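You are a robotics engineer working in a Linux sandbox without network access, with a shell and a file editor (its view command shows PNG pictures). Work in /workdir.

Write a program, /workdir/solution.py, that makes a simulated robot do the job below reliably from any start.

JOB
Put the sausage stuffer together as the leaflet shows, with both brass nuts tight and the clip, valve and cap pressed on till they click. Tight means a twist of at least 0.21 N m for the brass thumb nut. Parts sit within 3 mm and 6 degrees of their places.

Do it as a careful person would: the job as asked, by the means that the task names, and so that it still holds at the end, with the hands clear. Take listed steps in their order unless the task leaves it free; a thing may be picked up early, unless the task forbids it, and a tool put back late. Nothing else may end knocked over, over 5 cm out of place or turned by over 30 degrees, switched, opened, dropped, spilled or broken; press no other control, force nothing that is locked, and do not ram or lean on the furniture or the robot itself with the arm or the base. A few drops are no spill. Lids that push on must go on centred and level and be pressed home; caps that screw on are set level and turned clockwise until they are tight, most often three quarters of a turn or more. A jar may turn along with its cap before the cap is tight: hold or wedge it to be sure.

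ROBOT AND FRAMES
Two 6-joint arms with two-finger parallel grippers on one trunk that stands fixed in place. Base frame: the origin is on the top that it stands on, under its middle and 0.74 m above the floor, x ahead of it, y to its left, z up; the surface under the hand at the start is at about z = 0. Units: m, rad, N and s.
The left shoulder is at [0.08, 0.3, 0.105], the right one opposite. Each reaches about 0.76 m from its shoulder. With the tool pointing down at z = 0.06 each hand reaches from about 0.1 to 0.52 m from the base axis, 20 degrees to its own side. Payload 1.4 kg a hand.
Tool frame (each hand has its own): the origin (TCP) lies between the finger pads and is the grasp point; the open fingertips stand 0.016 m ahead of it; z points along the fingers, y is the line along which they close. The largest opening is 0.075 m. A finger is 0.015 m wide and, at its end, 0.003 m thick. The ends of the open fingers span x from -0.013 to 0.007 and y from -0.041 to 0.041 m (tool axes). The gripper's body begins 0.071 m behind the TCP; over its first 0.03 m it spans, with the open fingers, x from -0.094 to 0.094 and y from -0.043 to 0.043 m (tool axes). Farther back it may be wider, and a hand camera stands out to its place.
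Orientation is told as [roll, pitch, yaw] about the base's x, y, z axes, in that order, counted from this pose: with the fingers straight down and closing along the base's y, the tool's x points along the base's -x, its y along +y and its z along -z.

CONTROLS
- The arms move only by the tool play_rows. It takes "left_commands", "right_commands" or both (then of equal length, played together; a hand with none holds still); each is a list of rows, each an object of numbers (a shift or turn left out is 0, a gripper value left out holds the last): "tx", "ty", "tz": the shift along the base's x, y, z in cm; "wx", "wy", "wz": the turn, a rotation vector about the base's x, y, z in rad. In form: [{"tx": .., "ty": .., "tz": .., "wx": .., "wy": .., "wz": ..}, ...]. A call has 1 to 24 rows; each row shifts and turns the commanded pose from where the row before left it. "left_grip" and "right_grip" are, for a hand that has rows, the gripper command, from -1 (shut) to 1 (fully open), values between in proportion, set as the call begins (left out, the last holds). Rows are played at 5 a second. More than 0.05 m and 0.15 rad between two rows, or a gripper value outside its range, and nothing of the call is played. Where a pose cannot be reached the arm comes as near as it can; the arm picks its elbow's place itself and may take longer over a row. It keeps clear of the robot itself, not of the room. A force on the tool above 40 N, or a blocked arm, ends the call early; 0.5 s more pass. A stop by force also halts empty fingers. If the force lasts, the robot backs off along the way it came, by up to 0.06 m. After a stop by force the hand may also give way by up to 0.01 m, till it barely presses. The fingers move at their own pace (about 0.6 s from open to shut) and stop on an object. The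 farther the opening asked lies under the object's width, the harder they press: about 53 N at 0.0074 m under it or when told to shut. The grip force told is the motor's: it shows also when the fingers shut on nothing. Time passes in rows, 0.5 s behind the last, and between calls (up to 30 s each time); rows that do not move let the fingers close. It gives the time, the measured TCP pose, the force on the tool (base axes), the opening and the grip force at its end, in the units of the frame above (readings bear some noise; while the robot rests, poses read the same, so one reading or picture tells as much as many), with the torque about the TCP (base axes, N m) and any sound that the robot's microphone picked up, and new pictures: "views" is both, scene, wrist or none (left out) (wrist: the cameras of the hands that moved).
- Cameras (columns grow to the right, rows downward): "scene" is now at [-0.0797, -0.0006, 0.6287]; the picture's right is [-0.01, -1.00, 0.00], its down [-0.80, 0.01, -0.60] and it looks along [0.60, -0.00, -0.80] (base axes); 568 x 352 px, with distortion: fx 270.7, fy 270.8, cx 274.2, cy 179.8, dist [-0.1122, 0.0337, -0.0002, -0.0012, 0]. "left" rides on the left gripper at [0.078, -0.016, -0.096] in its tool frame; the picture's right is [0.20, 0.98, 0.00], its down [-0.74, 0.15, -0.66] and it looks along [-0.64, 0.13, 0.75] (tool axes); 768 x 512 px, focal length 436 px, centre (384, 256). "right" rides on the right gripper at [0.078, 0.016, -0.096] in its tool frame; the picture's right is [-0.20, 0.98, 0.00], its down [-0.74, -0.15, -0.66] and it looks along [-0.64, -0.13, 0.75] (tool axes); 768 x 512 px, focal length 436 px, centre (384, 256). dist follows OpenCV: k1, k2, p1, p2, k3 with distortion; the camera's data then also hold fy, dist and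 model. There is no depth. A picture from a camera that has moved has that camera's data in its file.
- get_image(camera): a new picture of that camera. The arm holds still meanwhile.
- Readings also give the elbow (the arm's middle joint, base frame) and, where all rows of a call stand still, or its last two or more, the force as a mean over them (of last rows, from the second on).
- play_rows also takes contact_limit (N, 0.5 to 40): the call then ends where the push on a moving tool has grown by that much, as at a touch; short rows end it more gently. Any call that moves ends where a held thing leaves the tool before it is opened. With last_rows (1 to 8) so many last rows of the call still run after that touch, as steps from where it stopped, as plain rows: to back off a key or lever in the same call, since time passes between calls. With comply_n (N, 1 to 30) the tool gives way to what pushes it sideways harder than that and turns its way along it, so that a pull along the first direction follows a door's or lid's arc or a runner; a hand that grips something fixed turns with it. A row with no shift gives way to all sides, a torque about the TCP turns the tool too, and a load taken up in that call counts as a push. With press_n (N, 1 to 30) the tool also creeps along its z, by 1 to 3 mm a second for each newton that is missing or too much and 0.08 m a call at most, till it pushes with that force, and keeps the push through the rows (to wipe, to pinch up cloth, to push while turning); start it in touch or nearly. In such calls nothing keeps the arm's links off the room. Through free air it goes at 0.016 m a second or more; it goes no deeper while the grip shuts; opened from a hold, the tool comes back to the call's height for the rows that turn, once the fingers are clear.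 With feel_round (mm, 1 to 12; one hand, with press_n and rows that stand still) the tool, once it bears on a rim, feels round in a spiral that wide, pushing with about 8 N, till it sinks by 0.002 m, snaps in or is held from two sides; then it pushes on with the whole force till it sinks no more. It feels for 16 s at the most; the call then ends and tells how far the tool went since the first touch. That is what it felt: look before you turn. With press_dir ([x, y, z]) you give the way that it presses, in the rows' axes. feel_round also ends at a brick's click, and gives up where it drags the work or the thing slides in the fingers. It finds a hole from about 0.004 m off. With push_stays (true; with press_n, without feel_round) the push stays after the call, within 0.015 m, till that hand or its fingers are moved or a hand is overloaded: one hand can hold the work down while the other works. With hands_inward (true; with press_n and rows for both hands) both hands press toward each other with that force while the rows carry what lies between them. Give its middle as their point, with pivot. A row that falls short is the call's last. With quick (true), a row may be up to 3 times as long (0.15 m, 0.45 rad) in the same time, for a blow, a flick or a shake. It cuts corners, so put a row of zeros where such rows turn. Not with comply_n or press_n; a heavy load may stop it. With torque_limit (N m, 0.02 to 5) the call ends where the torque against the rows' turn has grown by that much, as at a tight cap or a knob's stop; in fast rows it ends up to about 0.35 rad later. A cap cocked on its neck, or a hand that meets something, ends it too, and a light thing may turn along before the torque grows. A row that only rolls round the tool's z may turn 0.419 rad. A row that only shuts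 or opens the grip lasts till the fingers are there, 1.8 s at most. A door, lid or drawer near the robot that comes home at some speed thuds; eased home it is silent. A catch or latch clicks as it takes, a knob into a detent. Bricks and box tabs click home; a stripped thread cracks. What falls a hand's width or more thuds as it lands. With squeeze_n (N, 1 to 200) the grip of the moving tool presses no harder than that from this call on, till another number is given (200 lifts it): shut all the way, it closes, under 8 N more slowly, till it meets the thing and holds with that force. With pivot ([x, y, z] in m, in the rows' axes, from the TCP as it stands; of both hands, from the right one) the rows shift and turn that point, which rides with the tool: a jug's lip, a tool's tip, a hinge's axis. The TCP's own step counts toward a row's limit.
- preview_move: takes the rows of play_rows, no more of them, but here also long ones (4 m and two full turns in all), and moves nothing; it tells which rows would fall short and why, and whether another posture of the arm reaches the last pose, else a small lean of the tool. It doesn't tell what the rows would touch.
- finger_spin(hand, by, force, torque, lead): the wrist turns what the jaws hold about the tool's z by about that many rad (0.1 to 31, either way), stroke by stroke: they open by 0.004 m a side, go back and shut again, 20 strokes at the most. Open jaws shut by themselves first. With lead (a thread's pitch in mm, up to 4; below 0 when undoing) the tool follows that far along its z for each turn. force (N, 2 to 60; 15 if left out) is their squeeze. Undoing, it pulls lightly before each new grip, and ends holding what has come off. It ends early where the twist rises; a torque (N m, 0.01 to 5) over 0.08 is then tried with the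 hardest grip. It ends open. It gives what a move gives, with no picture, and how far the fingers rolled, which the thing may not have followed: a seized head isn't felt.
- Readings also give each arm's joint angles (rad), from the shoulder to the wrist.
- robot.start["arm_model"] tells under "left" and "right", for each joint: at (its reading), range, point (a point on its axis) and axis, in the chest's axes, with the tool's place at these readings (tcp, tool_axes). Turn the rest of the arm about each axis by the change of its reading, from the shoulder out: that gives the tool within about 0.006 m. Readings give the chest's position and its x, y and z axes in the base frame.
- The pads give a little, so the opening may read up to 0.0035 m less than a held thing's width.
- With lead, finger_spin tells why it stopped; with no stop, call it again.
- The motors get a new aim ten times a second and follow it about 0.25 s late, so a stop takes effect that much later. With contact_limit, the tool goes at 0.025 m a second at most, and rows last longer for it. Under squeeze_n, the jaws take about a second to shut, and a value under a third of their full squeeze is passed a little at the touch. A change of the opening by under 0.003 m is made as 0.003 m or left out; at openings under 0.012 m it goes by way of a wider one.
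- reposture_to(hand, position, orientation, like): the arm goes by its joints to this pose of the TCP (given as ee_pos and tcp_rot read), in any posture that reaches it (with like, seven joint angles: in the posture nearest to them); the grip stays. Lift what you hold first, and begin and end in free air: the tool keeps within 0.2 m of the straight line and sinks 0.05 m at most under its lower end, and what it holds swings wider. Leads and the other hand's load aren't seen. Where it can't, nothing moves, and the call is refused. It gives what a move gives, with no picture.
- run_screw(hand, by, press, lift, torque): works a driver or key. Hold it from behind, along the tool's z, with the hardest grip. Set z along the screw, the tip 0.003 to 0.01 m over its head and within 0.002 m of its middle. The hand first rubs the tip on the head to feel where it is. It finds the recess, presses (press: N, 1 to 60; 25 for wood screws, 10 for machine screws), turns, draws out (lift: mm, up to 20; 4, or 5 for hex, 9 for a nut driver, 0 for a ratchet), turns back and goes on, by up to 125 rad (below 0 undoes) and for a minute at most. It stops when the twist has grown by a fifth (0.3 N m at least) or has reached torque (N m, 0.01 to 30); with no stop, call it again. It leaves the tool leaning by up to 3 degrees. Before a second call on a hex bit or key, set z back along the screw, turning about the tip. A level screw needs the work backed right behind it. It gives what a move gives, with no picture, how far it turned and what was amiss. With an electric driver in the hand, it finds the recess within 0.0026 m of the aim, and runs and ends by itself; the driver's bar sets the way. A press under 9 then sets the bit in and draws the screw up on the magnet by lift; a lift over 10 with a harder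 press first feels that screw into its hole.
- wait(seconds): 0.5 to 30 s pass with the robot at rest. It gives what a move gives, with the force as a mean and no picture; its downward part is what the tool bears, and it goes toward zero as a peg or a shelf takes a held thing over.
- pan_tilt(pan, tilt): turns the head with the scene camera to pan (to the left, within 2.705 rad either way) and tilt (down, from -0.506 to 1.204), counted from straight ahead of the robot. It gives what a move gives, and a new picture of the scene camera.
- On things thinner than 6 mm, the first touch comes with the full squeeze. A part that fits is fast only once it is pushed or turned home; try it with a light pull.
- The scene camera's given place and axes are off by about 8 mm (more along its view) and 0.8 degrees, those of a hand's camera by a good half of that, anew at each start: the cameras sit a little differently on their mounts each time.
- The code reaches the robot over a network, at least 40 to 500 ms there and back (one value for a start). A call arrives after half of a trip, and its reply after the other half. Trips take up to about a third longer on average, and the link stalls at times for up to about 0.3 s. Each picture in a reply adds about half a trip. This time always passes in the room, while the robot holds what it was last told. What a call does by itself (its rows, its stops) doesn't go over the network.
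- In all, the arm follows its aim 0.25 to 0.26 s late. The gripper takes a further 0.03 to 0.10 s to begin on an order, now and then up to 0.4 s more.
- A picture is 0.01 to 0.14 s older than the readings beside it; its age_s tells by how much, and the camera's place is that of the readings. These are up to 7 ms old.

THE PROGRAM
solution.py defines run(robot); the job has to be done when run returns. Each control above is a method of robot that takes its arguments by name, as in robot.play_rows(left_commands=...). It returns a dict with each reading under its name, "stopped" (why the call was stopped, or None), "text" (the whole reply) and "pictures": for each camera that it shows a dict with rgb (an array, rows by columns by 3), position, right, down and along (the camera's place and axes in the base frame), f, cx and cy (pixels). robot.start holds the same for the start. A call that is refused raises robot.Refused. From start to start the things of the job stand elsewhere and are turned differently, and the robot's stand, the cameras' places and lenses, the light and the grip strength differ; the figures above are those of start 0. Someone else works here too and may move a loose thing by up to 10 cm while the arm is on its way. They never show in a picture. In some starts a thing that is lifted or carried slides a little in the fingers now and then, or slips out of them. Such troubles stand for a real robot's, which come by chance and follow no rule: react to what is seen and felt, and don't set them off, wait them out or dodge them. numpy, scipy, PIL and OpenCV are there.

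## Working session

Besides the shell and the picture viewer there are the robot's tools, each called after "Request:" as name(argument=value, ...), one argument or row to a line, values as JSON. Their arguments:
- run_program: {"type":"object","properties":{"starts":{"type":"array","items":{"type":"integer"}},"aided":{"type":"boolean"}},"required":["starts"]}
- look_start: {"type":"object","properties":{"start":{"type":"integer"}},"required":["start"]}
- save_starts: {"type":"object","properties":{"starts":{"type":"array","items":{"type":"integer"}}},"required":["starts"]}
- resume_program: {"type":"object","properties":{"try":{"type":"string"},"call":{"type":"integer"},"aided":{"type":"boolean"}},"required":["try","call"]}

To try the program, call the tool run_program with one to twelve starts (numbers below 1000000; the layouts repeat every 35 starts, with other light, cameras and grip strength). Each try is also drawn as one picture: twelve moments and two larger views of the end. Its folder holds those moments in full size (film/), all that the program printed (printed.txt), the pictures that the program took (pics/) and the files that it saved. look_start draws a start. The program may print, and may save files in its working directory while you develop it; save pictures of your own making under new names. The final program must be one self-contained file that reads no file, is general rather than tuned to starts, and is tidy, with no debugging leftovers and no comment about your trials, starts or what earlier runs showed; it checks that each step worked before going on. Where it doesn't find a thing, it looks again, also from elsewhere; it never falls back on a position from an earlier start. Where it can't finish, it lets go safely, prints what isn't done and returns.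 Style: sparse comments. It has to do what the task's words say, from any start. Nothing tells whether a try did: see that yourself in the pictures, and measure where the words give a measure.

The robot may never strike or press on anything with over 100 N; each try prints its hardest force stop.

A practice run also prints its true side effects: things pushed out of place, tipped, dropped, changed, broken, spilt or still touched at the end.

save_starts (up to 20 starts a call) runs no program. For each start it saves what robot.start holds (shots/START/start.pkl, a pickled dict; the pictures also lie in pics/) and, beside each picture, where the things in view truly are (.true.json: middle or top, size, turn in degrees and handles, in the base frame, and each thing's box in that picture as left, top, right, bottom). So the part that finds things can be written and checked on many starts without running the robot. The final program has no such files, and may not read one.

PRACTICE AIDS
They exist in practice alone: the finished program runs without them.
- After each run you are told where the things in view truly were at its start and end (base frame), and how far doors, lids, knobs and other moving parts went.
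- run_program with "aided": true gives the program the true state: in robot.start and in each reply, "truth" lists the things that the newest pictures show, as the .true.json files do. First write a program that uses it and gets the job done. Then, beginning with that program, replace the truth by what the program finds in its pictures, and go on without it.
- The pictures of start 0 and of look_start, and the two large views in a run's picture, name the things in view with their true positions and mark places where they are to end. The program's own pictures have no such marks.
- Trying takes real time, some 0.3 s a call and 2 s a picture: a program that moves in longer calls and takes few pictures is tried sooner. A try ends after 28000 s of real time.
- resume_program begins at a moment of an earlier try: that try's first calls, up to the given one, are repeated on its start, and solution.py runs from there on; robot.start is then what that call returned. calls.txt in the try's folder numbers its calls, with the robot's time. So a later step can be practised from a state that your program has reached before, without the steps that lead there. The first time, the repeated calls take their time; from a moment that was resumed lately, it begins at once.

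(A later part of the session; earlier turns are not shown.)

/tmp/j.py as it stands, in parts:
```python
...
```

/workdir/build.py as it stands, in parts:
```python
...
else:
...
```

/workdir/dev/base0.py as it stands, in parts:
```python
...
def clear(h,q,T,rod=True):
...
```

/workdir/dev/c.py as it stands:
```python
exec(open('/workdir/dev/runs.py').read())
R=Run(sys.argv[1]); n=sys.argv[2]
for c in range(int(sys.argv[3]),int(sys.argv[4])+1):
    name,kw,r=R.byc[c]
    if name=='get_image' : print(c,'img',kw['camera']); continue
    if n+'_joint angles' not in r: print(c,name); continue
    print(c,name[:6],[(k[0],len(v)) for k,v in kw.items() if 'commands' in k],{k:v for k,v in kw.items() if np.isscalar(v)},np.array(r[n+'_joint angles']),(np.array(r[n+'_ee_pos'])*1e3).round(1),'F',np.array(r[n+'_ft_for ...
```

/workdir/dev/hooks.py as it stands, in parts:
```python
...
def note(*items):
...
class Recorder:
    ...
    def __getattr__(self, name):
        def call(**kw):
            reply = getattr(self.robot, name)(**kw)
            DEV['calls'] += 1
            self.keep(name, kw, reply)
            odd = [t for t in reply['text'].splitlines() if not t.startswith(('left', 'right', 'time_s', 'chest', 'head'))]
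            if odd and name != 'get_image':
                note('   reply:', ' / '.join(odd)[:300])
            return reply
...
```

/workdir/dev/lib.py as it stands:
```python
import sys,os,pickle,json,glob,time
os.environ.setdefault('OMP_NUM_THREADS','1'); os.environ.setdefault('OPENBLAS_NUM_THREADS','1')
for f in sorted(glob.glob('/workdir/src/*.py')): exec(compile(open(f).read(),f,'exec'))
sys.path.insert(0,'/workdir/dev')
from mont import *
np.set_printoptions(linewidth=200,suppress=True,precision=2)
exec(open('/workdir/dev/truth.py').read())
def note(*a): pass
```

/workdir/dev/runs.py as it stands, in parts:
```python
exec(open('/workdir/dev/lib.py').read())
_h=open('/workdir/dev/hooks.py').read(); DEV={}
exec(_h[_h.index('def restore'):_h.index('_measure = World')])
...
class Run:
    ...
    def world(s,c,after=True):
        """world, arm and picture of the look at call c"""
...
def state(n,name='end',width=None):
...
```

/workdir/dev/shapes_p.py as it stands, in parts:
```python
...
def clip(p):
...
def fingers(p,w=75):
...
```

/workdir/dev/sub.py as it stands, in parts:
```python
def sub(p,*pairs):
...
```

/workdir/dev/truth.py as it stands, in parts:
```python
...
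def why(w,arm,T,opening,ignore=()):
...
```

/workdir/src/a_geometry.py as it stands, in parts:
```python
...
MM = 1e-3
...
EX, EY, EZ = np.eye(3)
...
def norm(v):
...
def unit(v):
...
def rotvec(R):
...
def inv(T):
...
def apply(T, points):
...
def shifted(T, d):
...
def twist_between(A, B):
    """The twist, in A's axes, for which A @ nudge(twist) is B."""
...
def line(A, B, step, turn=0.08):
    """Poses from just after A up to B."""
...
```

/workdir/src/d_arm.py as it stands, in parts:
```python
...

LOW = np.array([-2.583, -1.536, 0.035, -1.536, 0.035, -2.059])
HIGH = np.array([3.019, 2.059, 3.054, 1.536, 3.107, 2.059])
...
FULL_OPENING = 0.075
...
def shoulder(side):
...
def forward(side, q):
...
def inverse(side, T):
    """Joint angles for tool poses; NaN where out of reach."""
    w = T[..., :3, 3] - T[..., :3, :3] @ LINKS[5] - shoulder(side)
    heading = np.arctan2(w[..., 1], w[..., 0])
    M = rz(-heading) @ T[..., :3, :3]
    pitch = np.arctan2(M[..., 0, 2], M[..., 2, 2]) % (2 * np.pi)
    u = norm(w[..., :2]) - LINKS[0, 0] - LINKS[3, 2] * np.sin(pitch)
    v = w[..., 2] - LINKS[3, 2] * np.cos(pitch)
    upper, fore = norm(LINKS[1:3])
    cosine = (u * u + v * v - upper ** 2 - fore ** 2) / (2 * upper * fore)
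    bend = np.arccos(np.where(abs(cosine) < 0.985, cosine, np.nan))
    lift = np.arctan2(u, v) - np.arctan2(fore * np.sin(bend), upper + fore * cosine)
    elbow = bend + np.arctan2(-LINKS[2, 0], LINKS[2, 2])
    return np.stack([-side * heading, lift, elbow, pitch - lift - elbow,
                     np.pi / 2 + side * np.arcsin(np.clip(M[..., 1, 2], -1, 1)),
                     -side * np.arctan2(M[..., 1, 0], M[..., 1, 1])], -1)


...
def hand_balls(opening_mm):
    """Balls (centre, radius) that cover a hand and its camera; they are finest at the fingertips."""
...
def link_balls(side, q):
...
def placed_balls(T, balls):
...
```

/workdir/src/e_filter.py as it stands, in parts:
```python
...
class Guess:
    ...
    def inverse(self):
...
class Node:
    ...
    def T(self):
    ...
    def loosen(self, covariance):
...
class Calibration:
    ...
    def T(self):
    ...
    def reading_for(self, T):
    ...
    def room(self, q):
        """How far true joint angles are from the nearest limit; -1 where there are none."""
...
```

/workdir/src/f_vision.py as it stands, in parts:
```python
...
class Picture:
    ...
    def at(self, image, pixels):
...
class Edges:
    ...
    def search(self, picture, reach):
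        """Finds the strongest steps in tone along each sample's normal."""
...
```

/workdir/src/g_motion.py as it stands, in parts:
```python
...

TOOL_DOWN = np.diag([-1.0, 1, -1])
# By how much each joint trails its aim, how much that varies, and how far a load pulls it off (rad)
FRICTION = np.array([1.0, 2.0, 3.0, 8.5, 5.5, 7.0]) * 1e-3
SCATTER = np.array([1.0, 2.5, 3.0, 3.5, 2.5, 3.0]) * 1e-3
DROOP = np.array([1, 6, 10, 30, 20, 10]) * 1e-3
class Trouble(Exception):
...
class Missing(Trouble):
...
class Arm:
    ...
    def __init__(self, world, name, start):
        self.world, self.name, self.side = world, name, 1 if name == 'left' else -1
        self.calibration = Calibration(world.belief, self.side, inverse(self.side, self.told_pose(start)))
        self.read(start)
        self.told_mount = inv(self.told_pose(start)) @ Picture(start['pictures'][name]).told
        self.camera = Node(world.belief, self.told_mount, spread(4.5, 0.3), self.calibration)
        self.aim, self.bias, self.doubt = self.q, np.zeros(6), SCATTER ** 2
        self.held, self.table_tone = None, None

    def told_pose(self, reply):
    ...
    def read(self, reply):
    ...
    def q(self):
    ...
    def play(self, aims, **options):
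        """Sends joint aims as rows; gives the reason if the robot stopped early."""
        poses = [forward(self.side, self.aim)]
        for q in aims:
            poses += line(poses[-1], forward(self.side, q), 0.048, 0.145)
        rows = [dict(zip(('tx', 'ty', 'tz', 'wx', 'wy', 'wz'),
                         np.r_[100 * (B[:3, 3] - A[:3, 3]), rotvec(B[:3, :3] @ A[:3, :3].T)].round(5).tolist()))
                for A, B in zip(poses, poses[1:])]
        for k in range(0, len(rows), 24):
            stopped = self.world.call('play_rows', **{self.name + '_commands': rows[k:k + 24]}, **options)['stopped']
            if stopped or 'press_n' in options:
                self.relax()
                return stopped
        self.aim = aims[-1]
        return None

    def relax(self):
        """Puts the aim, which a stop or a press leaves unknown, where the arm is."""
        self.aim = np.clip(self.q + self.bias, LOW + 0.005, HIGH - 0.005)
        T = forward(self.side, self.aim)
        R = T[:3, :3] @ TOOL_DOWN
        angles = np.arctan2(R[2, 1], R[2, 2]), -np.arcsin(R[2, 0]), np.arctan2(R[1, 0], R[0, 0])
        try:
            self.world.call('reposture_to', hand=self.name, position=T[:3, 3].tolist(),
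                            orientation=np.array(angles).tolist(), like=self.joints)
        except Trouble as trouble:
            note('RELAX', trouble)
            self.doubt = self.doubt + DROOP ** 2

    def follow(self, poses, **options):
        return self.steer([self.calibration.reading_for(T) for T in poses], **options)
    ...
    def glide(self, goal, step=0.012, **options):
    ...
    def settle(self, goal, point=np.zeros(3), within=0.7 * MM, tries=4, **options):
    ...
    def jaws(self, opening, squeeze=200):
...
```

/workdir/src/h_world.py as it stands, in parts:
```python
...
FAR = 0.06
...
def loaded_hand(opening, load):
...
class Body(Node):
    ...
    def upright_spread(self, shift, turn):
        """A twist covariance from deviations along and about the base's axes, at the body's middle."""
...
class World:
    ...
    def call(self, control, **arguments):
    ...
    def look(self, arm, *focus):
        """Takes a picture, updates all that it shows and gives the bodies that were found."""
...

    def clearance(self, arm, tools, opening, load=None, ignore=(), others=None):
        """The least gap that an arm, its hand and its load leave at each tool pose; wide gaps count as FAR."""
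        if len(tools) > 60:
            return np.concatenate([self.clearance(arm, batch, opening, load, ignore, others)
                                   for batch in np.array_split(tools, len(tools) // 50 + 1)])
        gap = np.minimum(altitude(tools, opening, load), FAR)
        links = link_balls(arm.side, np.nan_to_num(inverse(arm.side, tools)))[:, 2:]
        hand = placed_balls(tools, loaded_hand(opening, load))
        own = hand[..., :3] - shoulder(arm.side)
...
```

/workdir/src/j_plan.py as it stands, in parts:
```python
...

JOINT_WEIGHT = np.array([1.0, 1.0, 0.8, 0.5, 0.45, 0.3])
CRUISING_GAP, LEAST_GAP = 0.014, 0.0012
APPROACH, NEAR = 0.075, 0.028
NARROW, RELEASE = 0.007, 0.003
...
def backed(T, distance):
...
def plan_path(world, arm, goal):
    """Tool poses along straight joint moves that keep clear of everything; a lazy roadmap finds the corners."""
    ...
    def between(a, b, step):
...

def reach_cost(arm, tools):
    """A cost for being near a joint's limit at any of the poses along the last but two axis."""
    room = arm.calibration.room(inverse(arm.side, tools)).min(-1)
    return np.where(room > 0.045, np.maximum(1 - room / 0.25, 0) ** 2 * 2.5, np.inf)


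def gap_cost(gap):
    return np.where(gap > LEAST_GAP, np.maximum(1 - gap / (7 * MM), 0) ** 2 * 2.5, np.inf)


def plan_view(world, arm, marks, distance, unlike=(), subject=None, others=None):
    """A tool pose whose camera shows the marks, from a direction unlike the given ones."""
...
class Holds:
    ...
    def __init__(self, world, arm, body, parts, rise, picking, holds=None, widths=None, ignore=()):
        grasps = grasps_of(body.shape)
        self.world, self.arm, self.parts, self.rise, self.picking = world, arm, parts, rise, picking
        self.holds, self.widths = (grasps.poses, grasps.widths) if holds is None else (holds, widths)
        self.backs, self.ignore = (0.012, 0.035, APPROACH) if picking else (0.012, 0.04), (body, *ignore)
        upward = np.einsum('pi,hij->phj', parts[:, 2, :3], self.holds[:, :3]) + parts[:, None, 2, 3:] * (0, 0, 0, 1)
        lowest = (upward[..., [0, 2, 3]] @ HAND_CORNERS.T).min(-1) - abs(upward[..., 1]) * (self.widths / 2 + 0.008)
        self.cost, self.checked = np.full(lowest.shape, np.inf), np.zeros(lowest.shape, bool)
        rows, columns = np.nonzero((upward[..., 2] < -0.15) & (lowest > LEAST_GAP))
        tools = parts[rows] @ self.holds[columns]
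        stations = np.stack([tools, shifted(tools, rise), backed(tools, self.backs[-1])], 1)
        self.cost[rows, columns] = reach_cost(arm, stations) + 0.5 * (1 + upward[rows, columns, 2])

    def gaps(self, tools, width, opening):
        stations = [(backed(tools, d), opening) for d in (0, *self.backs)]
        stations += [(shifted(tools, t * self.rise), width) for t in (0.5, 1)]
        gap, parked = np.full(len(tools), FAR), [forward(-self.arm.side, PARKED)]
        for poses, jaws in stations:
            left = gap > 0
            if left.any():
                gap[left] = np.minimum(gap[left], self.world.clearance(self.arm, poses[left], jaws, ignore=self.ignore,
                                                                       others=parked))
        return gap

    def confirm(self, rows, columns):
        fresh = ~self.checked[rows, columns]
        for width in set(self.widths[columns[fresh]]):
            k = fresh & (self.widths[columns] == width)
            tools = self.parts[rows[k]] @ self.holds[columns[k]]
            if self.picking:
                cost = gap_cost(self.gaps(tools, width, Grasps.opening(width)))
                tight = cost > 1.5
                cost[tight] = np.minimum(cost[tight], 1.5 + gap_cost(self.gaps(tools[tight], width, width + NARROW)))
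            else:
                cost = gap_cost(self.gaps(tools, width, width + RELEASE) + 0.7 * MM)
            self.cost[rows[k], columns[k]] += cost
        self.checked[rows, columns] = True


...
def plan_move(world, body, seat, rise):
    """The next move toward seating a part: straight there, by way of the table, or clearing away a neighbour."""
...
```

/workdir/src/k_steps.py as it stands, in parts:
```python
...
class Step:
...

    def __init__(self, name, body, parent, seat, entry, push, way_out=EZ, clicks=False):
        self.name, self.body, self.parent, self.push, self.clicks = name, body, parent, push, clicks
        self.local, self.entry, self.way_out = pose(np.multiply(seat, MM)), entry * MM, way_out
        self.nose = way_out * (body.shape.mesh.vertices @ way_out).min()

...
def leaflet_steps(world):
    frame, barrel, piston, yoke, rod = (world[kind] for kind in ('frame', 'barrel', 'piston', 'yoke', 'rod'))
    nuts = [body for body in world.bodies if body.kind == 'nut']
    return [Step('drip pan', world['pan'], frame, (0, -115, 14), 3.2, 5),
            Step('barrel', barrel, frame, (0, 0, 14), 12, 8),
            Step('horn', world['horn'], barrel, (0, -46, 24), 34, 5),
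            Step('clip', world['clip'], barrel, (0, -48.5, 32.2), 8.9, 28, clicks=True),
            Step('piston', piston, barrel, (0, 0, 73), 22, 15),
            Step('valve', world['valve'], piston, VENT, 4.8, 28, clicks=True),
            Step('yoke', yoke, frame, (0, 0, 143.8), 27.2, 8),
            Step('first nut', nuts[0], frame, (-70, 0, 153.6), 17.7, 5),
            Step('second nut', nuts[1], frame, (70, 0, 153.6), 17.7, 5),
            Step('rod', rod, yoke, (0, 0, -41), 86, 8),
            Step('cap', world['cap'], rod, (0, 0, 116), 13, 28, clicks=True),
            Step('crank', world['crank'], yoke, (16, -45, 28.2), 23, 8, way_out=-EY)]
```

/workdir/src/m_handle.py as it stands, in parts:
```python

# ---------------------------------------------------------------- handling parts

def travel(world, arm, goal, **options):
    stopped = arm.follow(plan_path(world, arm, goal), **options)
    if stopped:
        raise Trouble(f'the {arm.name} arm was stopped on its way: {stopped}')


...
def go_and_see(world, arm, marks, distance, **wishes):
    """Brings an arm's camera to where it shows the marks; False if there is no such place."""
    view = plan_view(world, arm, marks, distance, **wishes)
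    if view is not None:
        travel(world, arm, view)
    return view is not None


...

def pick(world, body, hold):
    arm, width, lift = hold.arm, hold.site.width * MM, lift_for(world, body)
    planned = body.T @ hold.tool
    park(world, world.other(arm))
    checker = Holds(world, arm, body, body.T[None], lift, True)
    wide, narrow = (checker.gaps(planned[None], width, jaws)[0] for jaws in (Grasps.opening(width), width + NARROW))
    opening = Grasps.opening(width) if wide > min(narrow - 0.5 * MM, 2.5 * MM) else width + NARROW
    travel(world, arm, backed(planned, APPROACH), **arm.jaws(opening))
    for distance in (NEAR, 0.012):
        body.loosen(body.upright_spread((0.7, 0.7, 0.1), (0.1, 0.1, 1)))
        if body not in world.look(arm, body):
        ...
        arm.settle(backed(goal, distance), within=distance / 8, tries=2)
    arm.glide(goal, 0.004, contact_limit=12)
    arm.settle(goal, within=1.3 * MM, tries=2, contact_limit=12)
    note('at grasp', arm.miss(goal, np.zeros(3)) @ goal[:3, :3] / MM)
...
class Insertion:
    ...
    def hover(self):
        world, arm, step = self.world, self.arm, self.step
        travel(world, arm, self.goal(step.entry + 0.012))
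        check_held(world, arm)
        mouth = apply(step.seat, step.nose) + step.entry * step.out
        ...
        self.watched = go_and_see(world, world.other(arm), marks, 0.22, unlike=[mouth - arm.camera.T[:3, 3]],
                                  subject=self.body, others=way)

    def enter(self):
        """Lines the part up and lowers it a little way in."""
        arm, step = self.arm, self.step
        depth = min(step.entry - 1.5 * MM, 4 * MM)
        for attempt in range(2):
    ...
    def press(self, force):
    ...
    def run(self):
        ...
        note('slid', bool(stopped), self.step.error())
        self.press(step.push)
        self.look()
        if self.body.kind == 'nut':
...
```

```bash
cd /workdir; cat > /tmp/t.py <<'E'
exec(open('/workdir/dev/runs.py').read())
for n,nm in (('017_start12','horn'),('017_start3','valve')):
    R,w=state(n,nm); step=[s for s in leaflet_steps(w) if s.name==nm][0]
    m=plan_move(w,step.body,step.seat,step.rise); T=step.seat if m.stopover is None else m.stopover
    R,w2=state(n); arm=[a for a in w2.arms if a.held][0]; b=arm.held
    print(nm,'hold diff',twist_between(m.hold.tool,inv(b.local))*[1e3,1e3,1e3,57,57,57], 'site',m.hold.site, T[:3,3])
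    for hold in (m.hold.tool,inv(b.local)):
      for turn in b.shape.alike:
        tool=T@turn@hold; q=inverse(arm.side,np.array([tool,shifted(tool,step.rise if m.stopover is None else .03*EZ),backed(tool,.04)])); r=arm.calibration.room(q)
        if r.min()>-.1: print('  ',r,q[0],why(w2,arm,tool,arm.width+RELEASE,[b]))
E
python3 /tmp/t.py
```

```text
horn hold diff [ 0.29 -0.06 -1.3   1.01  5.94  0.96] site Site(centre=(0, -24, 0), axis=array([1., 0., 0.]), width=21, half_length=8, half_height=0, cost=0.4) [0.35 0.06 0.04]
   [0.77 0.59 0.63] [0.77 0.21 1.9  0.75 1.79 0.66] barrel3 1.2 frame0 8.0 all 1.2
   [0.68 0.5  0.53] [0.74 0.27 1.81 0.85 1.7  0.62] barrel3 -1.7 frame0 4.8 all -1.7
valve hold diff [ 1.15  0.22  0.96  0.03 -0.81  0.07] site Site(centre=(0, 0, 7.5), axis=array([1., 0., 0.]), width=14, half_length=0, half_height=7, cost=0) [ 0.3  -0.36  0.01]
   [0.64 0.51 0.47] [-0.2  -0.01  2.25  0.85  1.41 -1.24] floor 2.4 nut12 63.2 all 2.4
   [0.55 0.64 0.63] [-0.12 -0.25  2.49  0.59  1.51 -1.19] floor -0.1 nut12 63.6 all -0.1
   [0.31 0.41 0.37] [-0.02 -0.46  2.73  0.33  1.66 -1.14] floor -2.2 cap11 64.9 all -2.2
   [0.07 0.17 0.13] [ 0.12 -0.62  2.97  0.03  1.85 -1.12] floor -3.7 cap11 64.9 all -3.7
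   [ 0.12  0.01 -0.04] [-0.28  0.49  1.76  1.37  1.28 -1.36] floor -2.2 board2 30.4 all -2.2
   [0.38 0.27 0.22] [-0.25  0.24  2.    1.11  1.33 -1.3 ] floor -0.1 board2 49.2 all -0.1
   [0.65 0.52 0.48] [-0.21 -0.01  2.26  0.84  1.39 -1.25] floor 1.2 nut12 63.2 all 1.2
   [0.54 0.63 0.62] [-0.14 -0.25  2.5   0.58  1.49 -1.2 ] floor -1.3 nut12 63.6 all -1.3
   [0.3  0.4  0.37] [-0.04 -0.47  2.74  0.32  1.63 -1.15] floor -3.4 cap11 64.9 all -3.4
   [0.06 0.16 0.12] [ 0.09 -0.63  2.98  0.02  1.82 -1.13] floor -4.7 cap11 64.9 all -4.7
   [ 0.13  0.02 -0.04] [-0.29  0.49  1.76  1.36  1.27 -1.36] floor -3.1 board2 30.4 all -3.1
   [0.39 0.27 0.23] [-0.26  0.23  2.01  1.1   1.32 -1.31] floor -1.2 board2 49.2 all -1.2
```

```bash
cd /workdir; python3 dev/c.py 017_start5 left 70 88 | cut -c1-200; python3 dev/j.py 017_start5 70 88; grep "^#7[1-3]" runs/017_start5/log.txt
```

```text
70 play_r [('l', 20)] {'squeeze_n': 200, 'left_grip': -0.5680000000000001} [ 0.36  0.32  0.    1.3   1.16  1.38 -0.32] [424.7 143.6 164.3] F [-3.6  2.5 -1. ] T [0.04 0.02 0.02] 
71 img left
72 play_r [('l', 6)] {} [ 0.37  0.36  0.    1.42  1.01  1.37 -0.33] [432.4 135.1 119.5] F [ 0.9 -0.2  2.6] T [0.05 0.03 0.06] 
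73 img left
74 play_r [('l', 4)] {} [ 0.38  0.37  0.    1.44  1.    1.38 -0.32] [432.7 132.1 112.7] F [-2.2  2.9 16.1] T [ 0.27  0.04 -0.01] 
75 play_r [('l', 3)] {} [ 0.38  0.37  0.    1.44  0.99  1.38 -0.32] [433.8 133.6 112.1] F [-4.9  2.6 20.8] T [0.39 0.05 0.01] 
76 play_r [('l', 7)] {'contact_limit': 12} [ 0.38  0.36  0.    1.45  0.99  1.39 -0.32] [432.8 132.9 112.8] F [-4.   1.1 14.4] T [0.26 0.05 0.03] S
77 repost [] {'hand': 'left'} [ 0.38  0.36  0.    1.44  0.99  1.38 -0.32] [433.1 133.  113.6] F [-4.9  2.2  8.7] T [ 0.15 -0.05  0.02] 
78 play_r [('l', 4)] {'contact_limit': 12} [ 0.38  0.36  0.    1.45  0.99  1.39 -0.32] [433.2 133.  114.2] F [-3.9  1.2  2.9] T [0.16 0.02 0.03] S
79 repost [] {'hand': 'left'} [ 0.38  0.36  0.    1.44  0.99  1.39 -0.32] [433.4 132.9 113.9] F [-7.3  3.7  4.8] T [ 0.02 -0.06 -0.01] 
80 play_r [('l', 6)] {} [ 0.37  0.33  0.    1.35  1.1   1.38 -0.33] [428.8 139.4 147.7] F [ 1.5 -0.8 -1.4] T [ 0.01 -0.04  0.08] 
81 img left
82 play_r [('l', 3)] {'squeeze_n': 200, 'left_grip': -0.5680000000000001} [ 0.35  0.33  0.    1.29  1.17  1.36 -0.35] [425.8 145.8 164.2] F [-0.7 -0.1 -2.9] T [ 0.02 -0.06  0.07] 
83 img left
84 play_r [('l', 6)] {} [ 0.37  0.36  0.    1.42  1.    1.36 -0.33] [433.8 134.2 120.6] F [-0.4  1.1  1.7] T [-0.01  0.07 -0.04] 
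85 img left
86 play_r [('l', 4)] {} [ 0.38  0.38  0.    1.45  0.96  1.37 -0.33] [438.1 130.3 104.8] F [-0.9  1.7  1.1] T [-0.03  0.07 -0.03] 
87 play_r [('l', 5)] {'contact_limit': 12} [ 0.38  0.4   0.    1.47  0.92  1.37 -0.32] [440.7 126.9  94.9] F [0.  1.3 2.5] T [-0.04  0.06 -0.01] 
88 play_r [('l', 1)] {'squeeze_n': 200, 'left_grip': -1.0} [ 0.38  0.4   0.    1.47  0.92  1.37 -0.31] [442.3 126.5  94.8] F [-4.1  2.7  0.7] T [-0.13  0.17  0.02] 
 70 l n20 da  913.6  669.4  110.2  -18.1 -108.1 -346.0 | dq  914.5  667.6  103.8   -5.0  -93.0 -332.6 | lag    0.5    4.5   -2.3    3.7   -4.1   -5.7    g
 72 l n 6 da   12.2   35.3  126.0 -155.4   -7.5   -9.9 | dq   10.5   35.5  129.2 -152.0   -7.6   -6.9 | lag    2.1    4.3   -5.4    0.4   -4.0   -8.7    
 74 l n 4 da    7.2   20.9   27.5  -54.8   -1.0   22.2 | dq    9.5   11.1   10.3  -16.2    8.5    5.5 | lag   -0.2   14.0   11.7  -38.2  -13.6    8.0    
 75 l n 3 da   -4.6    3.7    6.6  -19.3   -4.8    0.7 | dq   -5.4    0.8    1.7   -3.6   -1.0    6.2 | lag    0.6   17.0   16.6  -53.9  -17.4    2.4    
 76 l n 7 da    8.7   18.5   24.6  -52.4    0.4  -13.1 | dq    4.1   -7.9    8.7   -6.2    3.8   -1.0 | lag    5.1   43.3   32.6 -100.0  -20.8   -9.7 S  c 
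 78 l n 4 da    4.6   35.0   30.2  -76.6  -16.8   -8.6 | dq    0.5   -2.7   -1.3   -0.3    3.1    1.1 | lag    4.5   46.1   33.9  -99.8  -23.8  -11.1 S  c 
 80 l n 6 da  -16.5  -39.4 -101.9  146.7  -12.9  -22.2 | dq  -11.8  -25.6  -97.0  115.6   -5.4  -11.1 | lag   -4.2   -5.5   -2.4    7.6  -11.4  -12.6    
 82 l n 3 da  -18.1   -5.1  -58.2   71.7  -21.1  -22.7 | dq  -20.5   -7.3  -55.8   68.5  -25.3  -23.9 | lag   -1.8   -3.2   -4.8   10.9   -7.1  -11.4    g
 84 l n 6 da   23.5   42.4  131.6 -178.2   21.3   35.3 | dq   20.6   30.7  132.5 -163.3    5.6   17.3 | lag    1.1    8.6   -5.7   -4.1    8.6    6.5    
 86 l n 4 da    8.5   23.0   29.2  -49.9    7.7    9.1 | dq    8.1   27.1   23.9  -46.6    9.8    9.0 | lag    1.5    4.5   -0.4   -7.4    6.4    6.6    
 87 l n 5 da    4.5   15.9   21.9  -40.0    0.5    5.0 | dq    5.1   14.5   19.4  -36.4    0.4    3.3 | lag    0.8    5.9    2.1  -10.9    6.5    8.4   c 
 88 l n 1 da    0.0    0.0    0.0    0.0    0.0    0.0 | dq   -1.3    2.1   -1.6   -5.8    0.6   10.5 | lag    2.2    3.8    3.7   -5.1    5.9   -2.2    g
#71 179s       MISSED barrel sup 0.58 col 0.65 len 1884 sur 35.4 
#71 179s       saw barrel sup 0.59 col 0.65 len 1877 sur 22.2 [-0.2 -1.9 -0.1 | -0.3 -0.1 -1.3]
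#71 179s pick barrel [1.8 -0.9 -0.7 | 0.7 0.0 1.1]
#73 181s       saw barrel sup 0.54 col 0.55 len 2587 sur 17.6 [0.7 0.2 -0.2 | -0.1 -0.1 0.2]
#73 181s pick barrel [1.2 -0.8 -0.4 | 0.8 -0.0 0.9]
```

```bash
cd /workdir; cat > /tmp/e.py <<'E'
exec(open('/workdir/dev/sub.py').read())
sub('d_arm.py','LOW = np.array([-2.583, -1.536, 0.035,','LOW = np.array([-2.583, -1.536, 0.38,','abs(cosine) < 0.985','abs(cosine) < 0.9995')
sub('g_motion.py','''        poses = [forward(self.side, self.aim)]
        for q in aims:
            poses += line(poses[-1], forward(self.side, q), 0.048, 0.145)
        rows = [dict(zip(('tx', 'ty', 'tz', 'wx', 'wy', 'wz'),
                         np.r_[100 * (B[:3, 3] - A[:3, 3]), rotvec(B[:3, :3] @ A[:3, :3].T)].round(5).tolist()))
                for A, B in zip(poses, poses[1:])]
        for k in range(0, len(rows), 24):
            stopped = self.world.call('play_rows', **{self.name + '_commands': rows[k:k + 24]}, **options)['stopped']
            if stopped or 'press_n' in options:
                self.relax()
                return stopped
        self.aim = aims[-1]
        return None
''','''        poses = [forward(self.side, self.aim)]
        for q in aims:
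            poses += line(poses[-1], forward(self.side, q), 0.048, 0.145)
        for k in range(0, len(poses) - 1, 24):
            reply = self.world.call('play_rows', **self.rows(poses[k:k + 25]), **options)
            stopped = reply['stopped'] or ('a row fell short' if 'out of reach' in reply['text'] else None)
            if stopped or 'press_n' in options:
                self.relax()
                return stopped
        self.aim = aims[-1]
        return None

    def rows(self, poses):
        steps = [np.r_[100 * (B[:3, 3] - A[:3, 3]), rotvec(B[:3, :3] @ A[:3, :3].T)] for A, B in zip(poses, poses[1:])]
        return {self.name + '_commands': [dict(zip(ROW_KEYS, step.round(5).tolist())) for step in steps]}

    def allowed(self, poses):
        """Asks the robot's guard against self-collision about a way, and remembers the posture that it bars."""
        poses = np.array(poses)[np.unique(np.linspace(len(poses) - 1, 0, 24).round().astype(int))]
        aims = np.array([self.aim] + [self.calibration.reading_for(T) + self.bias for T in poses])
        if not np.isfinite(aims).all():
            raise Trouble('a pose is out of reach')
        short = re.search(r'\\(row (\\d+)', self.world.call('preview_move', **self.rows(forward(self.side, aims)))['text'])
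        if short:
            note('barred', self.name, short.string[:200])
            self.barred.append(inverse(self.side, poses[int(short[1]) - 1]))
        return not short
''','''        self.held, self.table_tone = None, None
''','''        self.held, self.table_tone, self.barred = None, None, []
''','''TOOL_DOWN = np.diag([-1.0, 1, -1])
''','''TOOL_DOWN = np.diag([-1.0, 1, -1])
ROW_KEYS = ('tx', 'ty', 'tz', 'wx', 'wy', 'wz')
JOINT_WEIGHT = np.array([1.0, 1.0, 0.8, 0.5, 0.45, 0.3])
''')
sub('j_plan.py','''JOINT_WEIGHT = np.array([1.0, 1.0, 0.8, 0.5, 0.45, 0.3])
''','')
between('h_world.py','    def clearance(self',None,'''    def clearance(self, arm, tools, opening, load=None, ignore=(), others=None, taper=0.0):
        """The least gap that an arm, its hand and its load leave at each tool pose; wide gaps count as FAR.

        With a taper, gaps count for less the farther they are from the fingertips, as a turn of the tool uses them up.
        """
        if len(tools) > 60:
            return np.concatenate([self.clearance(arm, batch, opening, load, ignore, others, taper)
                                   for batch in np.array_split(tools, len(tools) // 50 + 1)])
        angles, hand = np.nan_to_num(inverse(arm.side, tools)), loaded_hand(opening, load)
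        balls = np.concatenate([placed_balls(tools, hand), link_balls(arm.side, angles)[:, 2:]], 1)
        weights = 1 / (1 + taper * np.clip(np.r_[norm(hand[:, :3]), np.ones(16)] - 0.02, 0, 0.1))
        centres, radii = np.ascontiguousarray(np.moveaxis(balls[..., :3], -1, 0)), balls[..., 3]
        lows, highs = centres - radii, centres + radii
        x, y, z = centres[..., :len(hand)] - shoulder(arm.side)[:, None, None]
        gap = np.min([np.full(len(tools), FAR), (lows[2] * weights).min(1),
                      (np.sqrt(x * x + y * y + np.maximum(z - 0.02, 0) ** 2) - hand[:, 3]).min(1) - 0.055,
                      (np.hypot(centres[0] + 0.05, centres[1]) - radii).min(1) - 0.07,
                      *(0.2 * norm((angles - q) * JOINT_WEIGHT) - 0.015 for q in arm.barred)], 0)

        def near(points, margin):
            low, high = points.min(0)[:, None] - margin, points.max(0)[:, None] + margin
            rows = np.flatnonzero(((bounds[1] > low) & (bounds[0] < high)).all(0))
            i, j = np.nonzero(((highs[:, rows] > low[..., None]) & (lows[:, rows] < high[..., None])).all(0))
            return rows[i], j

        bounds, other = (lows.min(2), highs.max(2)), self.other(arm)
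        others = np.array([other.T] if others is None else others)
        for theirs in (link_balls(other.side, inverse(other.side, others)).reshape(-1, 4),
                       placed_balls(others, hand_balls(other.gap_mm)).reshape(-1, 4)):
            i, j = near(theirs[:, :3], theirs[:, 3].max() + 0.055)
            d, k = cKDTree(theirs[:, :3]).query(centres[:, i, j].T, distance_upper_bound=0.15)
            np.minimum.at(gap, i, d - radii[i, j] - np.r_[theirs[:, 3], 0][k] - 0.03)
        for body in self.bodies:
            if body.known and body not in ignore and body.parent is not arm.calibration:
                T = body.T
                i, j = near(apply(T, body.shape.corners), 0.025)
                if len(i):
                    d = body.shape.distance(apply(inv(T), centres[:, i, j].T)) - radii[i, j]
                    np.minimum.at(gap, i, (d - (0.004 if body.kind == 'leaflet' else 0)) * weights[j])
        return gap
''')
sub('j_plan.py','''                gap[left] = np.minimum(gap[left], self.world.clearance(self.arm, poses[left], jaws, ignore=self.ignore,
                                                                       others=parked))
''','''                gap[left] = np.minimum(gap[left], self.world.clearance(
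                    self.arm, poses[left], jaws, ignore=self.ignore, others=parked, taper=12 if self.picking else 30))
''','''                cost = gap_cost(self.gaps(tools, width, width + RELEASE) + 0.7 * MM)
''','''                cost = gap_cost(self.gaps(tools, width, width + RELEASE) + 0.7 * MM, self.lenience)
''','''def reach_cost(arm, tools):''','''def reach_cost(arm, tools, lenience=0):''','room > 0.045,','room > 0.045 - 0.035 * lenience,',
'''def gap_cost(gap):
    return np.where(gap > LEAST_GAP, np.maximum(1 - gap / (7 * MM), 0) ** 2 * 2.5, np.inf)''','''def gap_cost(gap, lenience=0):
    return np.where(gap > LEAST_GAP - 2 * MM * lenience, np.maximum(1 - gap / (6 * MM), 0) ** 2 * 4, np.inf)''',
'''        self.holds, self.widths = (grasps.poses, grasps.widths) if holds is None else (holds, widths)
''','''        self.holds, self.widths = (grasps.poses, grasps.widths) if holds is None else (holds, widths)
        self.lenience = holds is not None
''','(lowest > LEAST_GAP))','(lowest > LEAST_GAP - 3 * MM * self.lenience))','reach_cost(arm, stations)','reach_cost(arm, stations, self.lenience)','left = gap > 0','left = gap > -2 * MM * self.lenience')
sub('m_handle.py','''def travel(world, arm, goal, **options):
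    stopped = arm.follow(plan_path(world, arm, goal), **options)
    if stopped:
        raise Trouble(f'the {arm.name} arm was stopped on its way: {stopped}')
''','''def travel(world, arm, goal, then=(), **options):
    """Takes a hand to a pose, provided that the robot will let it go on from there as planned."""
    for _ in range(4):
        path = plan_path(world, arm, goal)
        if arm.allowed(path) and (not len(then) or arm.allowed(path[::-1][::len(path) // 16 + 1][::-1] + list(then))):
            stopped = arm.follow(path, **options)
            world.other(arm).barred.clear()
            if stopped:
                raise Trouble(f'the {arm.name} arm was stopped on its way: {stopped}')
            return
        if world.clearance(arm, np.array([goal, *then]), arm.width, ignore=world.bodies).min() < -5 * MM:
            break
    raise Trouble(f'the {arm.name} arm would meet the robot')
''','''    view = plan_view(world, arm, marks, distance, **wishes)
    if view is not None:
        travel(world, arm, view)
    return view is not None
''','''    for _ in range(3):
        view = plan_view(world, arm, marks, distance, **wishes)
        if view is None:
            break
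        try:
            travel(world, arm, view)
            return True
        except Trouble as trouble:
            note('no view', trouble)
            arm.barred.append(inverse(arm.side, view))
    return False
''')
between('m_handle.py','    checker = Holds','    arm.glide(goal, 0.004','''    opening = best_opening(world, arm, planned, width)
    travel(world, arm, backed(planned, APPROACH), [planned, shifted(planned, lift)], **arm.jaws(opening))
    for distance in (NEAR, 0.012):
        body.loosen(body.upright_spread((0.7, 0.7, 0.1), (0.1, 0.1, 1)))
        if body not in world.look(arm, body):
            raise Missing(body)
        goal = body.T @ hold.tool
        note('pick', body.kind, twist_between(planned, goal), 'opening', opening / MM)
        if (norm(goal[:3, 3] - planned[:3, 3]) > 10 * MM or approach_gap(world, arm, goal, opening) < 0.3 * MM
                or reach_cost(arm, goal[None], 1) == np.inf):
            raise Trouble(f'the {body.kind} lies otherwise than planned for')
        arm.settle(backed(goal, distance), within=distance / 8, tries=2, **({} if distance == NEAR else GENTLY))
''')
sub('m_handle.py','arm.glide(goal, 0.004, contact_limit=12)','arm.glide(goal, 0.004, **GENTLY)','tries=2, contact_limit=12)','tries=2, **GENTLY)',
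'def pick(world','''def approach_gap(world, arm, tool, opening):
    return world.clearance(arm, np.array([backed(tool, d) for d in (0, 0.006, 0.012, 0.02, 0.035)]), opening).min()


def best_opening(world, arm, tool, width):
    """The opening that leaves most room on both sides of the fingers."""
    openings = np.minimum(width + np.array([NARROW, 0.01, 0.014, 0.02, 0.028]), FULL_OPENING)
    return max(openings, key=lambda jaws: min(approach_gap(world, arm, tool, jaws), 7 * MM) - 0.02 * jaws)


def pick(world''','''handling parts

''','''handling parts

GENTLY = dict(contact_limit=12)


''','''        travel(world, arm, self.goal(step.entry + 0.012))
''','''        travel(world, arm, self.goal(step.entry + 0.012), [self.goal(0), backed(self.goal(0), 0.04)])
''','''                                  subject=self.body, others=way)
''','''                                  subject=self.body, others=way)
        if self.watched and not arm.allowed(way[1:]):
            observer = world.other(arm)
            travel(world, observer, shifted(observer.T, 0.05 * unit(observer.camera.T[:3, 3] - mouth)))
            arm.barred.clear()
''','''        self.press(step.push)
''','''        if step.push:
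            self.press(step.push)
''')
sub('k_steps.py','3.2, 5)','3.2)','12, 8)','12)','34, 5)','34)','27.2, 8)','27.2)','86, 8)','86)','entry, push, way','entry, push=0, way')
sub('dev/hooks.py',"if not t.startswith(('left', 'right', 'time_s', 'chest', 'head'))]","if not t.startswith(('left_', 'right_', 'left joi', 'right joi', 'time_s', 'chest', 'head', 'every row'))]","' / '.join(odd)[:300]","re.sub('; the commanded pose now[^/]*', '', ' / '.join(odd))[:300]")
E
python3 /tmp/e.py; python3 dev/feas.py 3 12 5 9 0 1
```

```text
3 pan:L0 barr:L30 horn:L40 clip:R40 pist:L20 valv:R90>:R50(13s) yoke:L50 nut:L30 nut:R30 rod:L50 cap:R50 cran:R40 25s
12 pan:L0 barr:L20 horn:L20 clip:L30 pist:L20 valv:R80 yoke:R40 nut:R40 nut:R30 rod:R50 cap:R40 cran:R10>:R30 13s
5 pan:R0 barr:L30 horn:R40 clip:L40 pist:L40 valv:R80>:L50(16s) yoke:L50 nut:R40 nut:R30 rod:R50 cap:R40 cran:R0>:R30 21s
9 pan:R0 barr:L30 horn:L40 clip:R50 pist:L50>:R30 valv:R90>:R80(13s) yoke:L50 nut:R40 nut:R30 rod:R50 cap:R40 cran:R0>:R40 18s
0 pan:R10 barr:L20 horn:L40>:L10 clip:L10 pist:L30 valv:R80>:R50(10s) yoke:L30 nut:R30 nut:L30 rod:L50 cap:L40 cran:R0>:R0>:R0>:R0> 17s
1 pan:L40 barr:L20 horn:L40 clip:L40 pist:L20 valv:R110>:L50(13s) yoke:R0>:L40 nut:R20>:L30 nut:R40 rod:L50 cap:R50 cran:R30 28s
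```

```bash
cd /workdir; ./build.py truth=1 "stop=second nut" strokes=14
```

```text
(no output)
```

Request:
run_program(
  starts=[12,9,5,3],
  aided=true,
)

```text
start 12: the program ran to its end; ended at 935 s after 543 calls; force stops 1, the hardest at 41 N; side effects: none; picture: runs/019_start12/film.png
truly, at the start (base frame, m): stuffer frame middle [0.345, 0.057, 0.086], turned -89.0 degrees; drip pan middle [0.388, 0.44, 0.007], turned -89.0 degrees; filled barrel middle [0.425, 0.221, 0.048], turned -92.0 degrees; stuffing horn middle [0.271, 0.289, 0.012], turned -89.0 degrees; piston middle [0.481, 0.39, 0.018], turned -8.0 degrees; gear yoke middle [0.286, -0.17, 0.023], turned -19.0 degrees; toothed rod middle [0.444, -0.099, 0.075], turned -83.0 degrees; crank middle [0.207, -0.305, 0.01], turned 164.0 degrees; horn clip middle [0.315, 0.374, 0.009], turned 25.0 degrees; air valve middle [0.377, -0.269, 0.007], turned -173.0 degrees; brass thumb nut middle [0.322, -0.311, 0.009], turned 77.0 degrees; brass thumb nut middle [0.451, -0.192, 0.019], turned -19.0 degrees; rod cap middle [0.491, -0.253, 0.021], turned 58.0 degrees; parts board middle [0.457, -0.203, 0.017], turned -83.0 degrees; drying arm middle [0.398, -0.497, 0.019], turned -90.0 degrees; drying arm middle [0.438, -0.497, 0.019], turned -90.0 degrees
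truly, at the end (base frame, m): stuffer frame middle [0.345, 0.057, 0.086], turned -89.0 degrees; drip pan middle [0.274, 0.056, 0.022], turned 90.0 degrees; filled barrel middle [0.383, 0.058, 0.063], turned -87.0 degrees; stuffing horn middle [0.302, 0.054, 0.037], turned -87.0 degrees; piston middle [0.39, 0.059, 0.106], turned -80.0 degrees; gear yoke middle [0.367, 0.058, 0.168], turned -89.0 degrees; toothed rod middle [0.444, -0.099, 0.075], turned -83.0 degrees; crank middle [0.207, -0.305, 0.01], turned 164.0 degrees; horn clip middle [0.342, 0.056, 0.056], turned 92.0 degrees; air valve middle [0.394, 0.035, 0.112], turned -178.0 degrees; brass thumb nut middle [0.388, 0.128, 0.17], turned 170.0 degrees; brass thumb nut middle [0.451, -0.192, 0.019], turned -19.0 degrees; rod cap middle [0.491, -0.253, 0.021], turned 58.0 degrees; leaflet middle [0.63, 0.075, 0.133], turned -90.0 degrees; parts board middle [0.457, -0.203, 0.017], turned -83.0 degrees; broccoli rabe bundle middle [0.323, 0.555, 0.026], turned -20.0 degrees
calls 543 robot 935s real 1201s cpu 121s MB 312

start 9: the program ran to its end; ended at 395 s after 241 calls; force stops 0; side effects: none; picture: runs/019_start9/film.png
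truly, at the start (base frame, m): stuffer frame middle [0.401, -0.036, 0.086], turned -91.0 degrees; drip pan middle [0.155, 0.016, 0.007], turned 147.0 degrees; filled barrel middle [0.463, 0.134, 0.048], turned -108.0 degrees; stuffing horn middle [0.393, 0.282, 0.012], turned -57.0 degrees; piston middle [0.617, 0.2, 0.018], turned 6.0 degrees; gear yoke middle [0.211, -0.249, 0.023], turned -82.0 degrees; toothed rod middle [0.433, -0.264, 0.075], turned -91.0 degrees; crank middle [0.322, -0.415, 0.01], turned -71.0 degrees; horn clip middle [0.169, 0.233, 0.009], turned -3.0 degrees; air valve middle [0.365, -0.179, 0.007], turned -93.0 degrees; brass thumb nut middle [0.522, -0.358, 0.009], turned 83.0 degrees; brass thumb nut middle [0.628, -0.397, 0.009], turned -165.0 degrees; rod cap middle [0.506, -0.286, 0.011], turned -112.0 degrees; parts board middle [0.43, -0.369, 0.017], turned -92.0 degrees; broccoli rabe bundle middle [0.393, 0.455, 0.026], turned 50.0 degrees; broccoli rabe bundle middle [0.323, 0.455, 0.026], turned -20.0 degrees
truly, at the end (base frame, m): stuffer frame middle [0.401, -0.036, 0.086], turned -91.0 degrees; drip pan middle [0.331, -0.037, 0.024], turned 89.0 degrees; filled barrel middle [0.44, -0.036, 0.063], turned -90.0 degrees; stuffing horn middle [0.359, -0.036, 0.039], turned -90.0 degrees; piston middle [0.617, 0.2, 0.018], turned 6.0 degrees; gear yoke middle [0.211, -0.249, 0.023], turned -82.0 degrees; toothed rod middle [0.433, -0.264, 0.075], turned -91.0 degrees; crank middle [0.322, -0.415, 0.01], turned -71.0 degrees; horn clip middle [0.398, -0.036, 0.056], turned -90.0 degrees; air valve middle [0.365, -0.179, 0.007], turned -93.0 degrees; brass thumb nut middle [0.522, -0.358, 0.009], turned 83.0 degrees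; brass thumb nut middle [0.628, -0.397, 0.009], turned -165.0 degrees; rod cap middle [0.506, -0.286, 0.011], turned -112.0 degrees; broccoli rabe bundle middle [0.323, 0.455, 0.026], turned -20.0 degrees; broccoli rabe bundle middle [0.393, 0.455, 0.026], turned 50.0 degrees; browned sausage middle [0.323, 0.565, 0.025], turned -94.0 degrees
<run_path>.Trouble: a pose is out of reach
calls 241 robot 395s real 461s cpu 38s MB 270

start 5: the program ran to its end; ended at 846 s after 488 calls; force stops 0; side effects: none; picture: runs/019_start5/film.png
truly, at the start (base frame, m): stuffer frame middle [0.39, -0.047, 0.086], turned -90.0 degrees; drip pan middle [0.126, -0.08, 0.007], turned 173.0 degrees; filled barrel middle [0.469, 0.15, 0.048], turned -73.0 degrees; stuffing horn middle [0.208, 0.207, 0.012], turned -57.0 degrees; piston middle [0.405, 0.268, 0.018], turned -160.0 degrees; gear yoke middle [0.228, -0.24, 0.023], turned 156.0 degrees; toothed rod middle [0.438, -0.22, 0.075], turned -90.0 degrees; crank middle [0.329, -0.385, 0.01], turned 3.0 degrees; horn clip middle [0.204, 0.047, 0.009], turned 18.0 degrees; air valve middle [0.456, -0.349, 0.017], turned 125.0 degrees; brass thumb nut middle [0.535, -0.259, 0.009], turned 178.0 degrees; brass thumb nut middle [0.603, -0.351, 0.009], turned 6.0 degrees; rod cap middle [0.357, -0.231, 0.011], turned 12.0 degrees; parts board middle [0.438, -0.325, 0.017], turned -90.0 degrees; broccoli rabe bundle middle [0.393, 0.455, 0.026], turned 50.0 degrees; broccoli rabe bundle middle [0.323, 0.455, 0.026], turned -20.0 degrees
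truly, at the end (base frame, m): stuffer frame middle [0.39, -0.047, 0.086], turned -90.0 degrees; drip pan middle [0.32, -0.046, 0.022], turned 90.0 degrees; filled barrel middle [0.429, -0.048, 0.063], turned -89.0 degrees; stuffing horn middle [0.348, -0.049, 0.037], turned -89.0 degrees; piston middle [0.436, -0.047, 0.106], turned -85.0 degrees; gear yoke middle [0.413, -0.048, 0.168], turned -90.0 degrees; toothed rod middle [0.438, -0.22, 0.075], turned -90.0 degrees; crank middle [0.329, -0.385, 0.01], turned 3.0 degrees; horn clip middle [0.388, -0.048, 0.056], turned 90.0 degrees; air valve middle [0.438, -0.071, 0.111], turned 150.0 degrees; brass thumb nut middle [0.436, 0.023, 0.171], turned 91.0 degrees; brass thumb nut middle [0.603, -0.351, 0.009], turned 6.0 degrees; rod cap middle [0.357, -0.231, 0.011], turned 12.0 degrees; leaflet middle [0.645, -0.011, 0.133], turned -90.0 degrees; broccoli rabe bundle middle [0.323, 0.455, 0.026], turned -20.0 degrees; broccoli rabe bundle middle [0.253, 0.455, 0.026], turned -90.0 degrees
calls 488 robot 846s real 1087s cpu 99s MB 307

start 3: the program ran to its end; ended at 835 s after 476 calls; force stops 0; side effects: none; picture: runs/019_start3/film.png
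truly, at the start (base frame, m): stuffer frame middle [0.411, 0.058, 0.086], turned -92.0 degrees; drip pan middle [0.311, 0.224, 0.007], turned -118.0 degrees; filled barrel middle [0.43, 0.242, 0.048], turned -123.0 degrees; stuffing horn middle [0.27, 0.318, 0.012], turned -111.0 degrees; piston middle [0.29, 0.42, 0.018], turned -160.0 degrees; gear yoke middle [0.147, 0.025, 0.023], turned -68.0 degrees; toothed rod middle [0.432, -0.118, 0.075], turned -92.0 degrees; crank middle [0.323, -0.106, 0.01], turned -104.0 degrees; horn clip middle [0.131, 0.183, 0.009], turned 159.0 degrees; air valve middle [0.419, -0.38, 0.007], turned 142.0 degrees; brass thumb nut middle [0.231, -0.152, 0.009], turned 43.0 degrees; brass thumb nut middle [0.433, -0.227, 0.019], turned 25.0 degrees; rod cap middle [0.503, -0.238, 0.011], turned -83.0 degrees; parts board middle [0.428, -0.223, 0.017], turned -92.0 degrees; drying arm middle [0.398, -0.497, 0.019], turned -90.0 degrees; drying arm middle [0.438, -0.497, 0.019], turned -90.0 degrees
truly, at the end (base frame, m): stuffer frame middle [0.411, 0.058, 0.086], turned -92.0 degrees; drip pan middle [0.341, 0.061, 0.022], turned -92.0 degrees; filled barrel middle [0.45, 0.056, 0.063], turned -94.0 degrees; stuffing horn middle [0.369, 0.062, 0.037], turned -94.0 degrees; piston middle [0.457, 0.056, 0.106], turned -96.0 degrees; gear yoke middle [0.433, 0.056, 0.168], turned -92.0 degrees; toothed rod middle [0.432, -0.118, 0.075], turned -92.0 degrees; crank middle [0.323, -0.106, 0.01], turned -104.0 degrees; horn clip middle [0.409, 0.059, 0.056], turned 87.0 degrees; air valve middle [0.461, 0.028, 0.116], turned -179.0 degrees; brass thumb nut middle [0.459, 0.126, 0.169], turned 78.0 degrees; brass thumb nut middle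 [0.433, -0.227, 0.019], turned 25.0 degrees; rod cap middle [0.503, -0.238, 0.011], turned -83.0 degrees; leaflet middle [0.643, -0.044, 0.133], turned -87.0 degrees; parts board middle [0.428, -0.223, 0.017], turned -92.0 degrees; drying arm middle [0.278, -0.497, 0.019], turned -90.0 degrees
calls 476 robot 835s real 1062s cpu 93s MB 309
```

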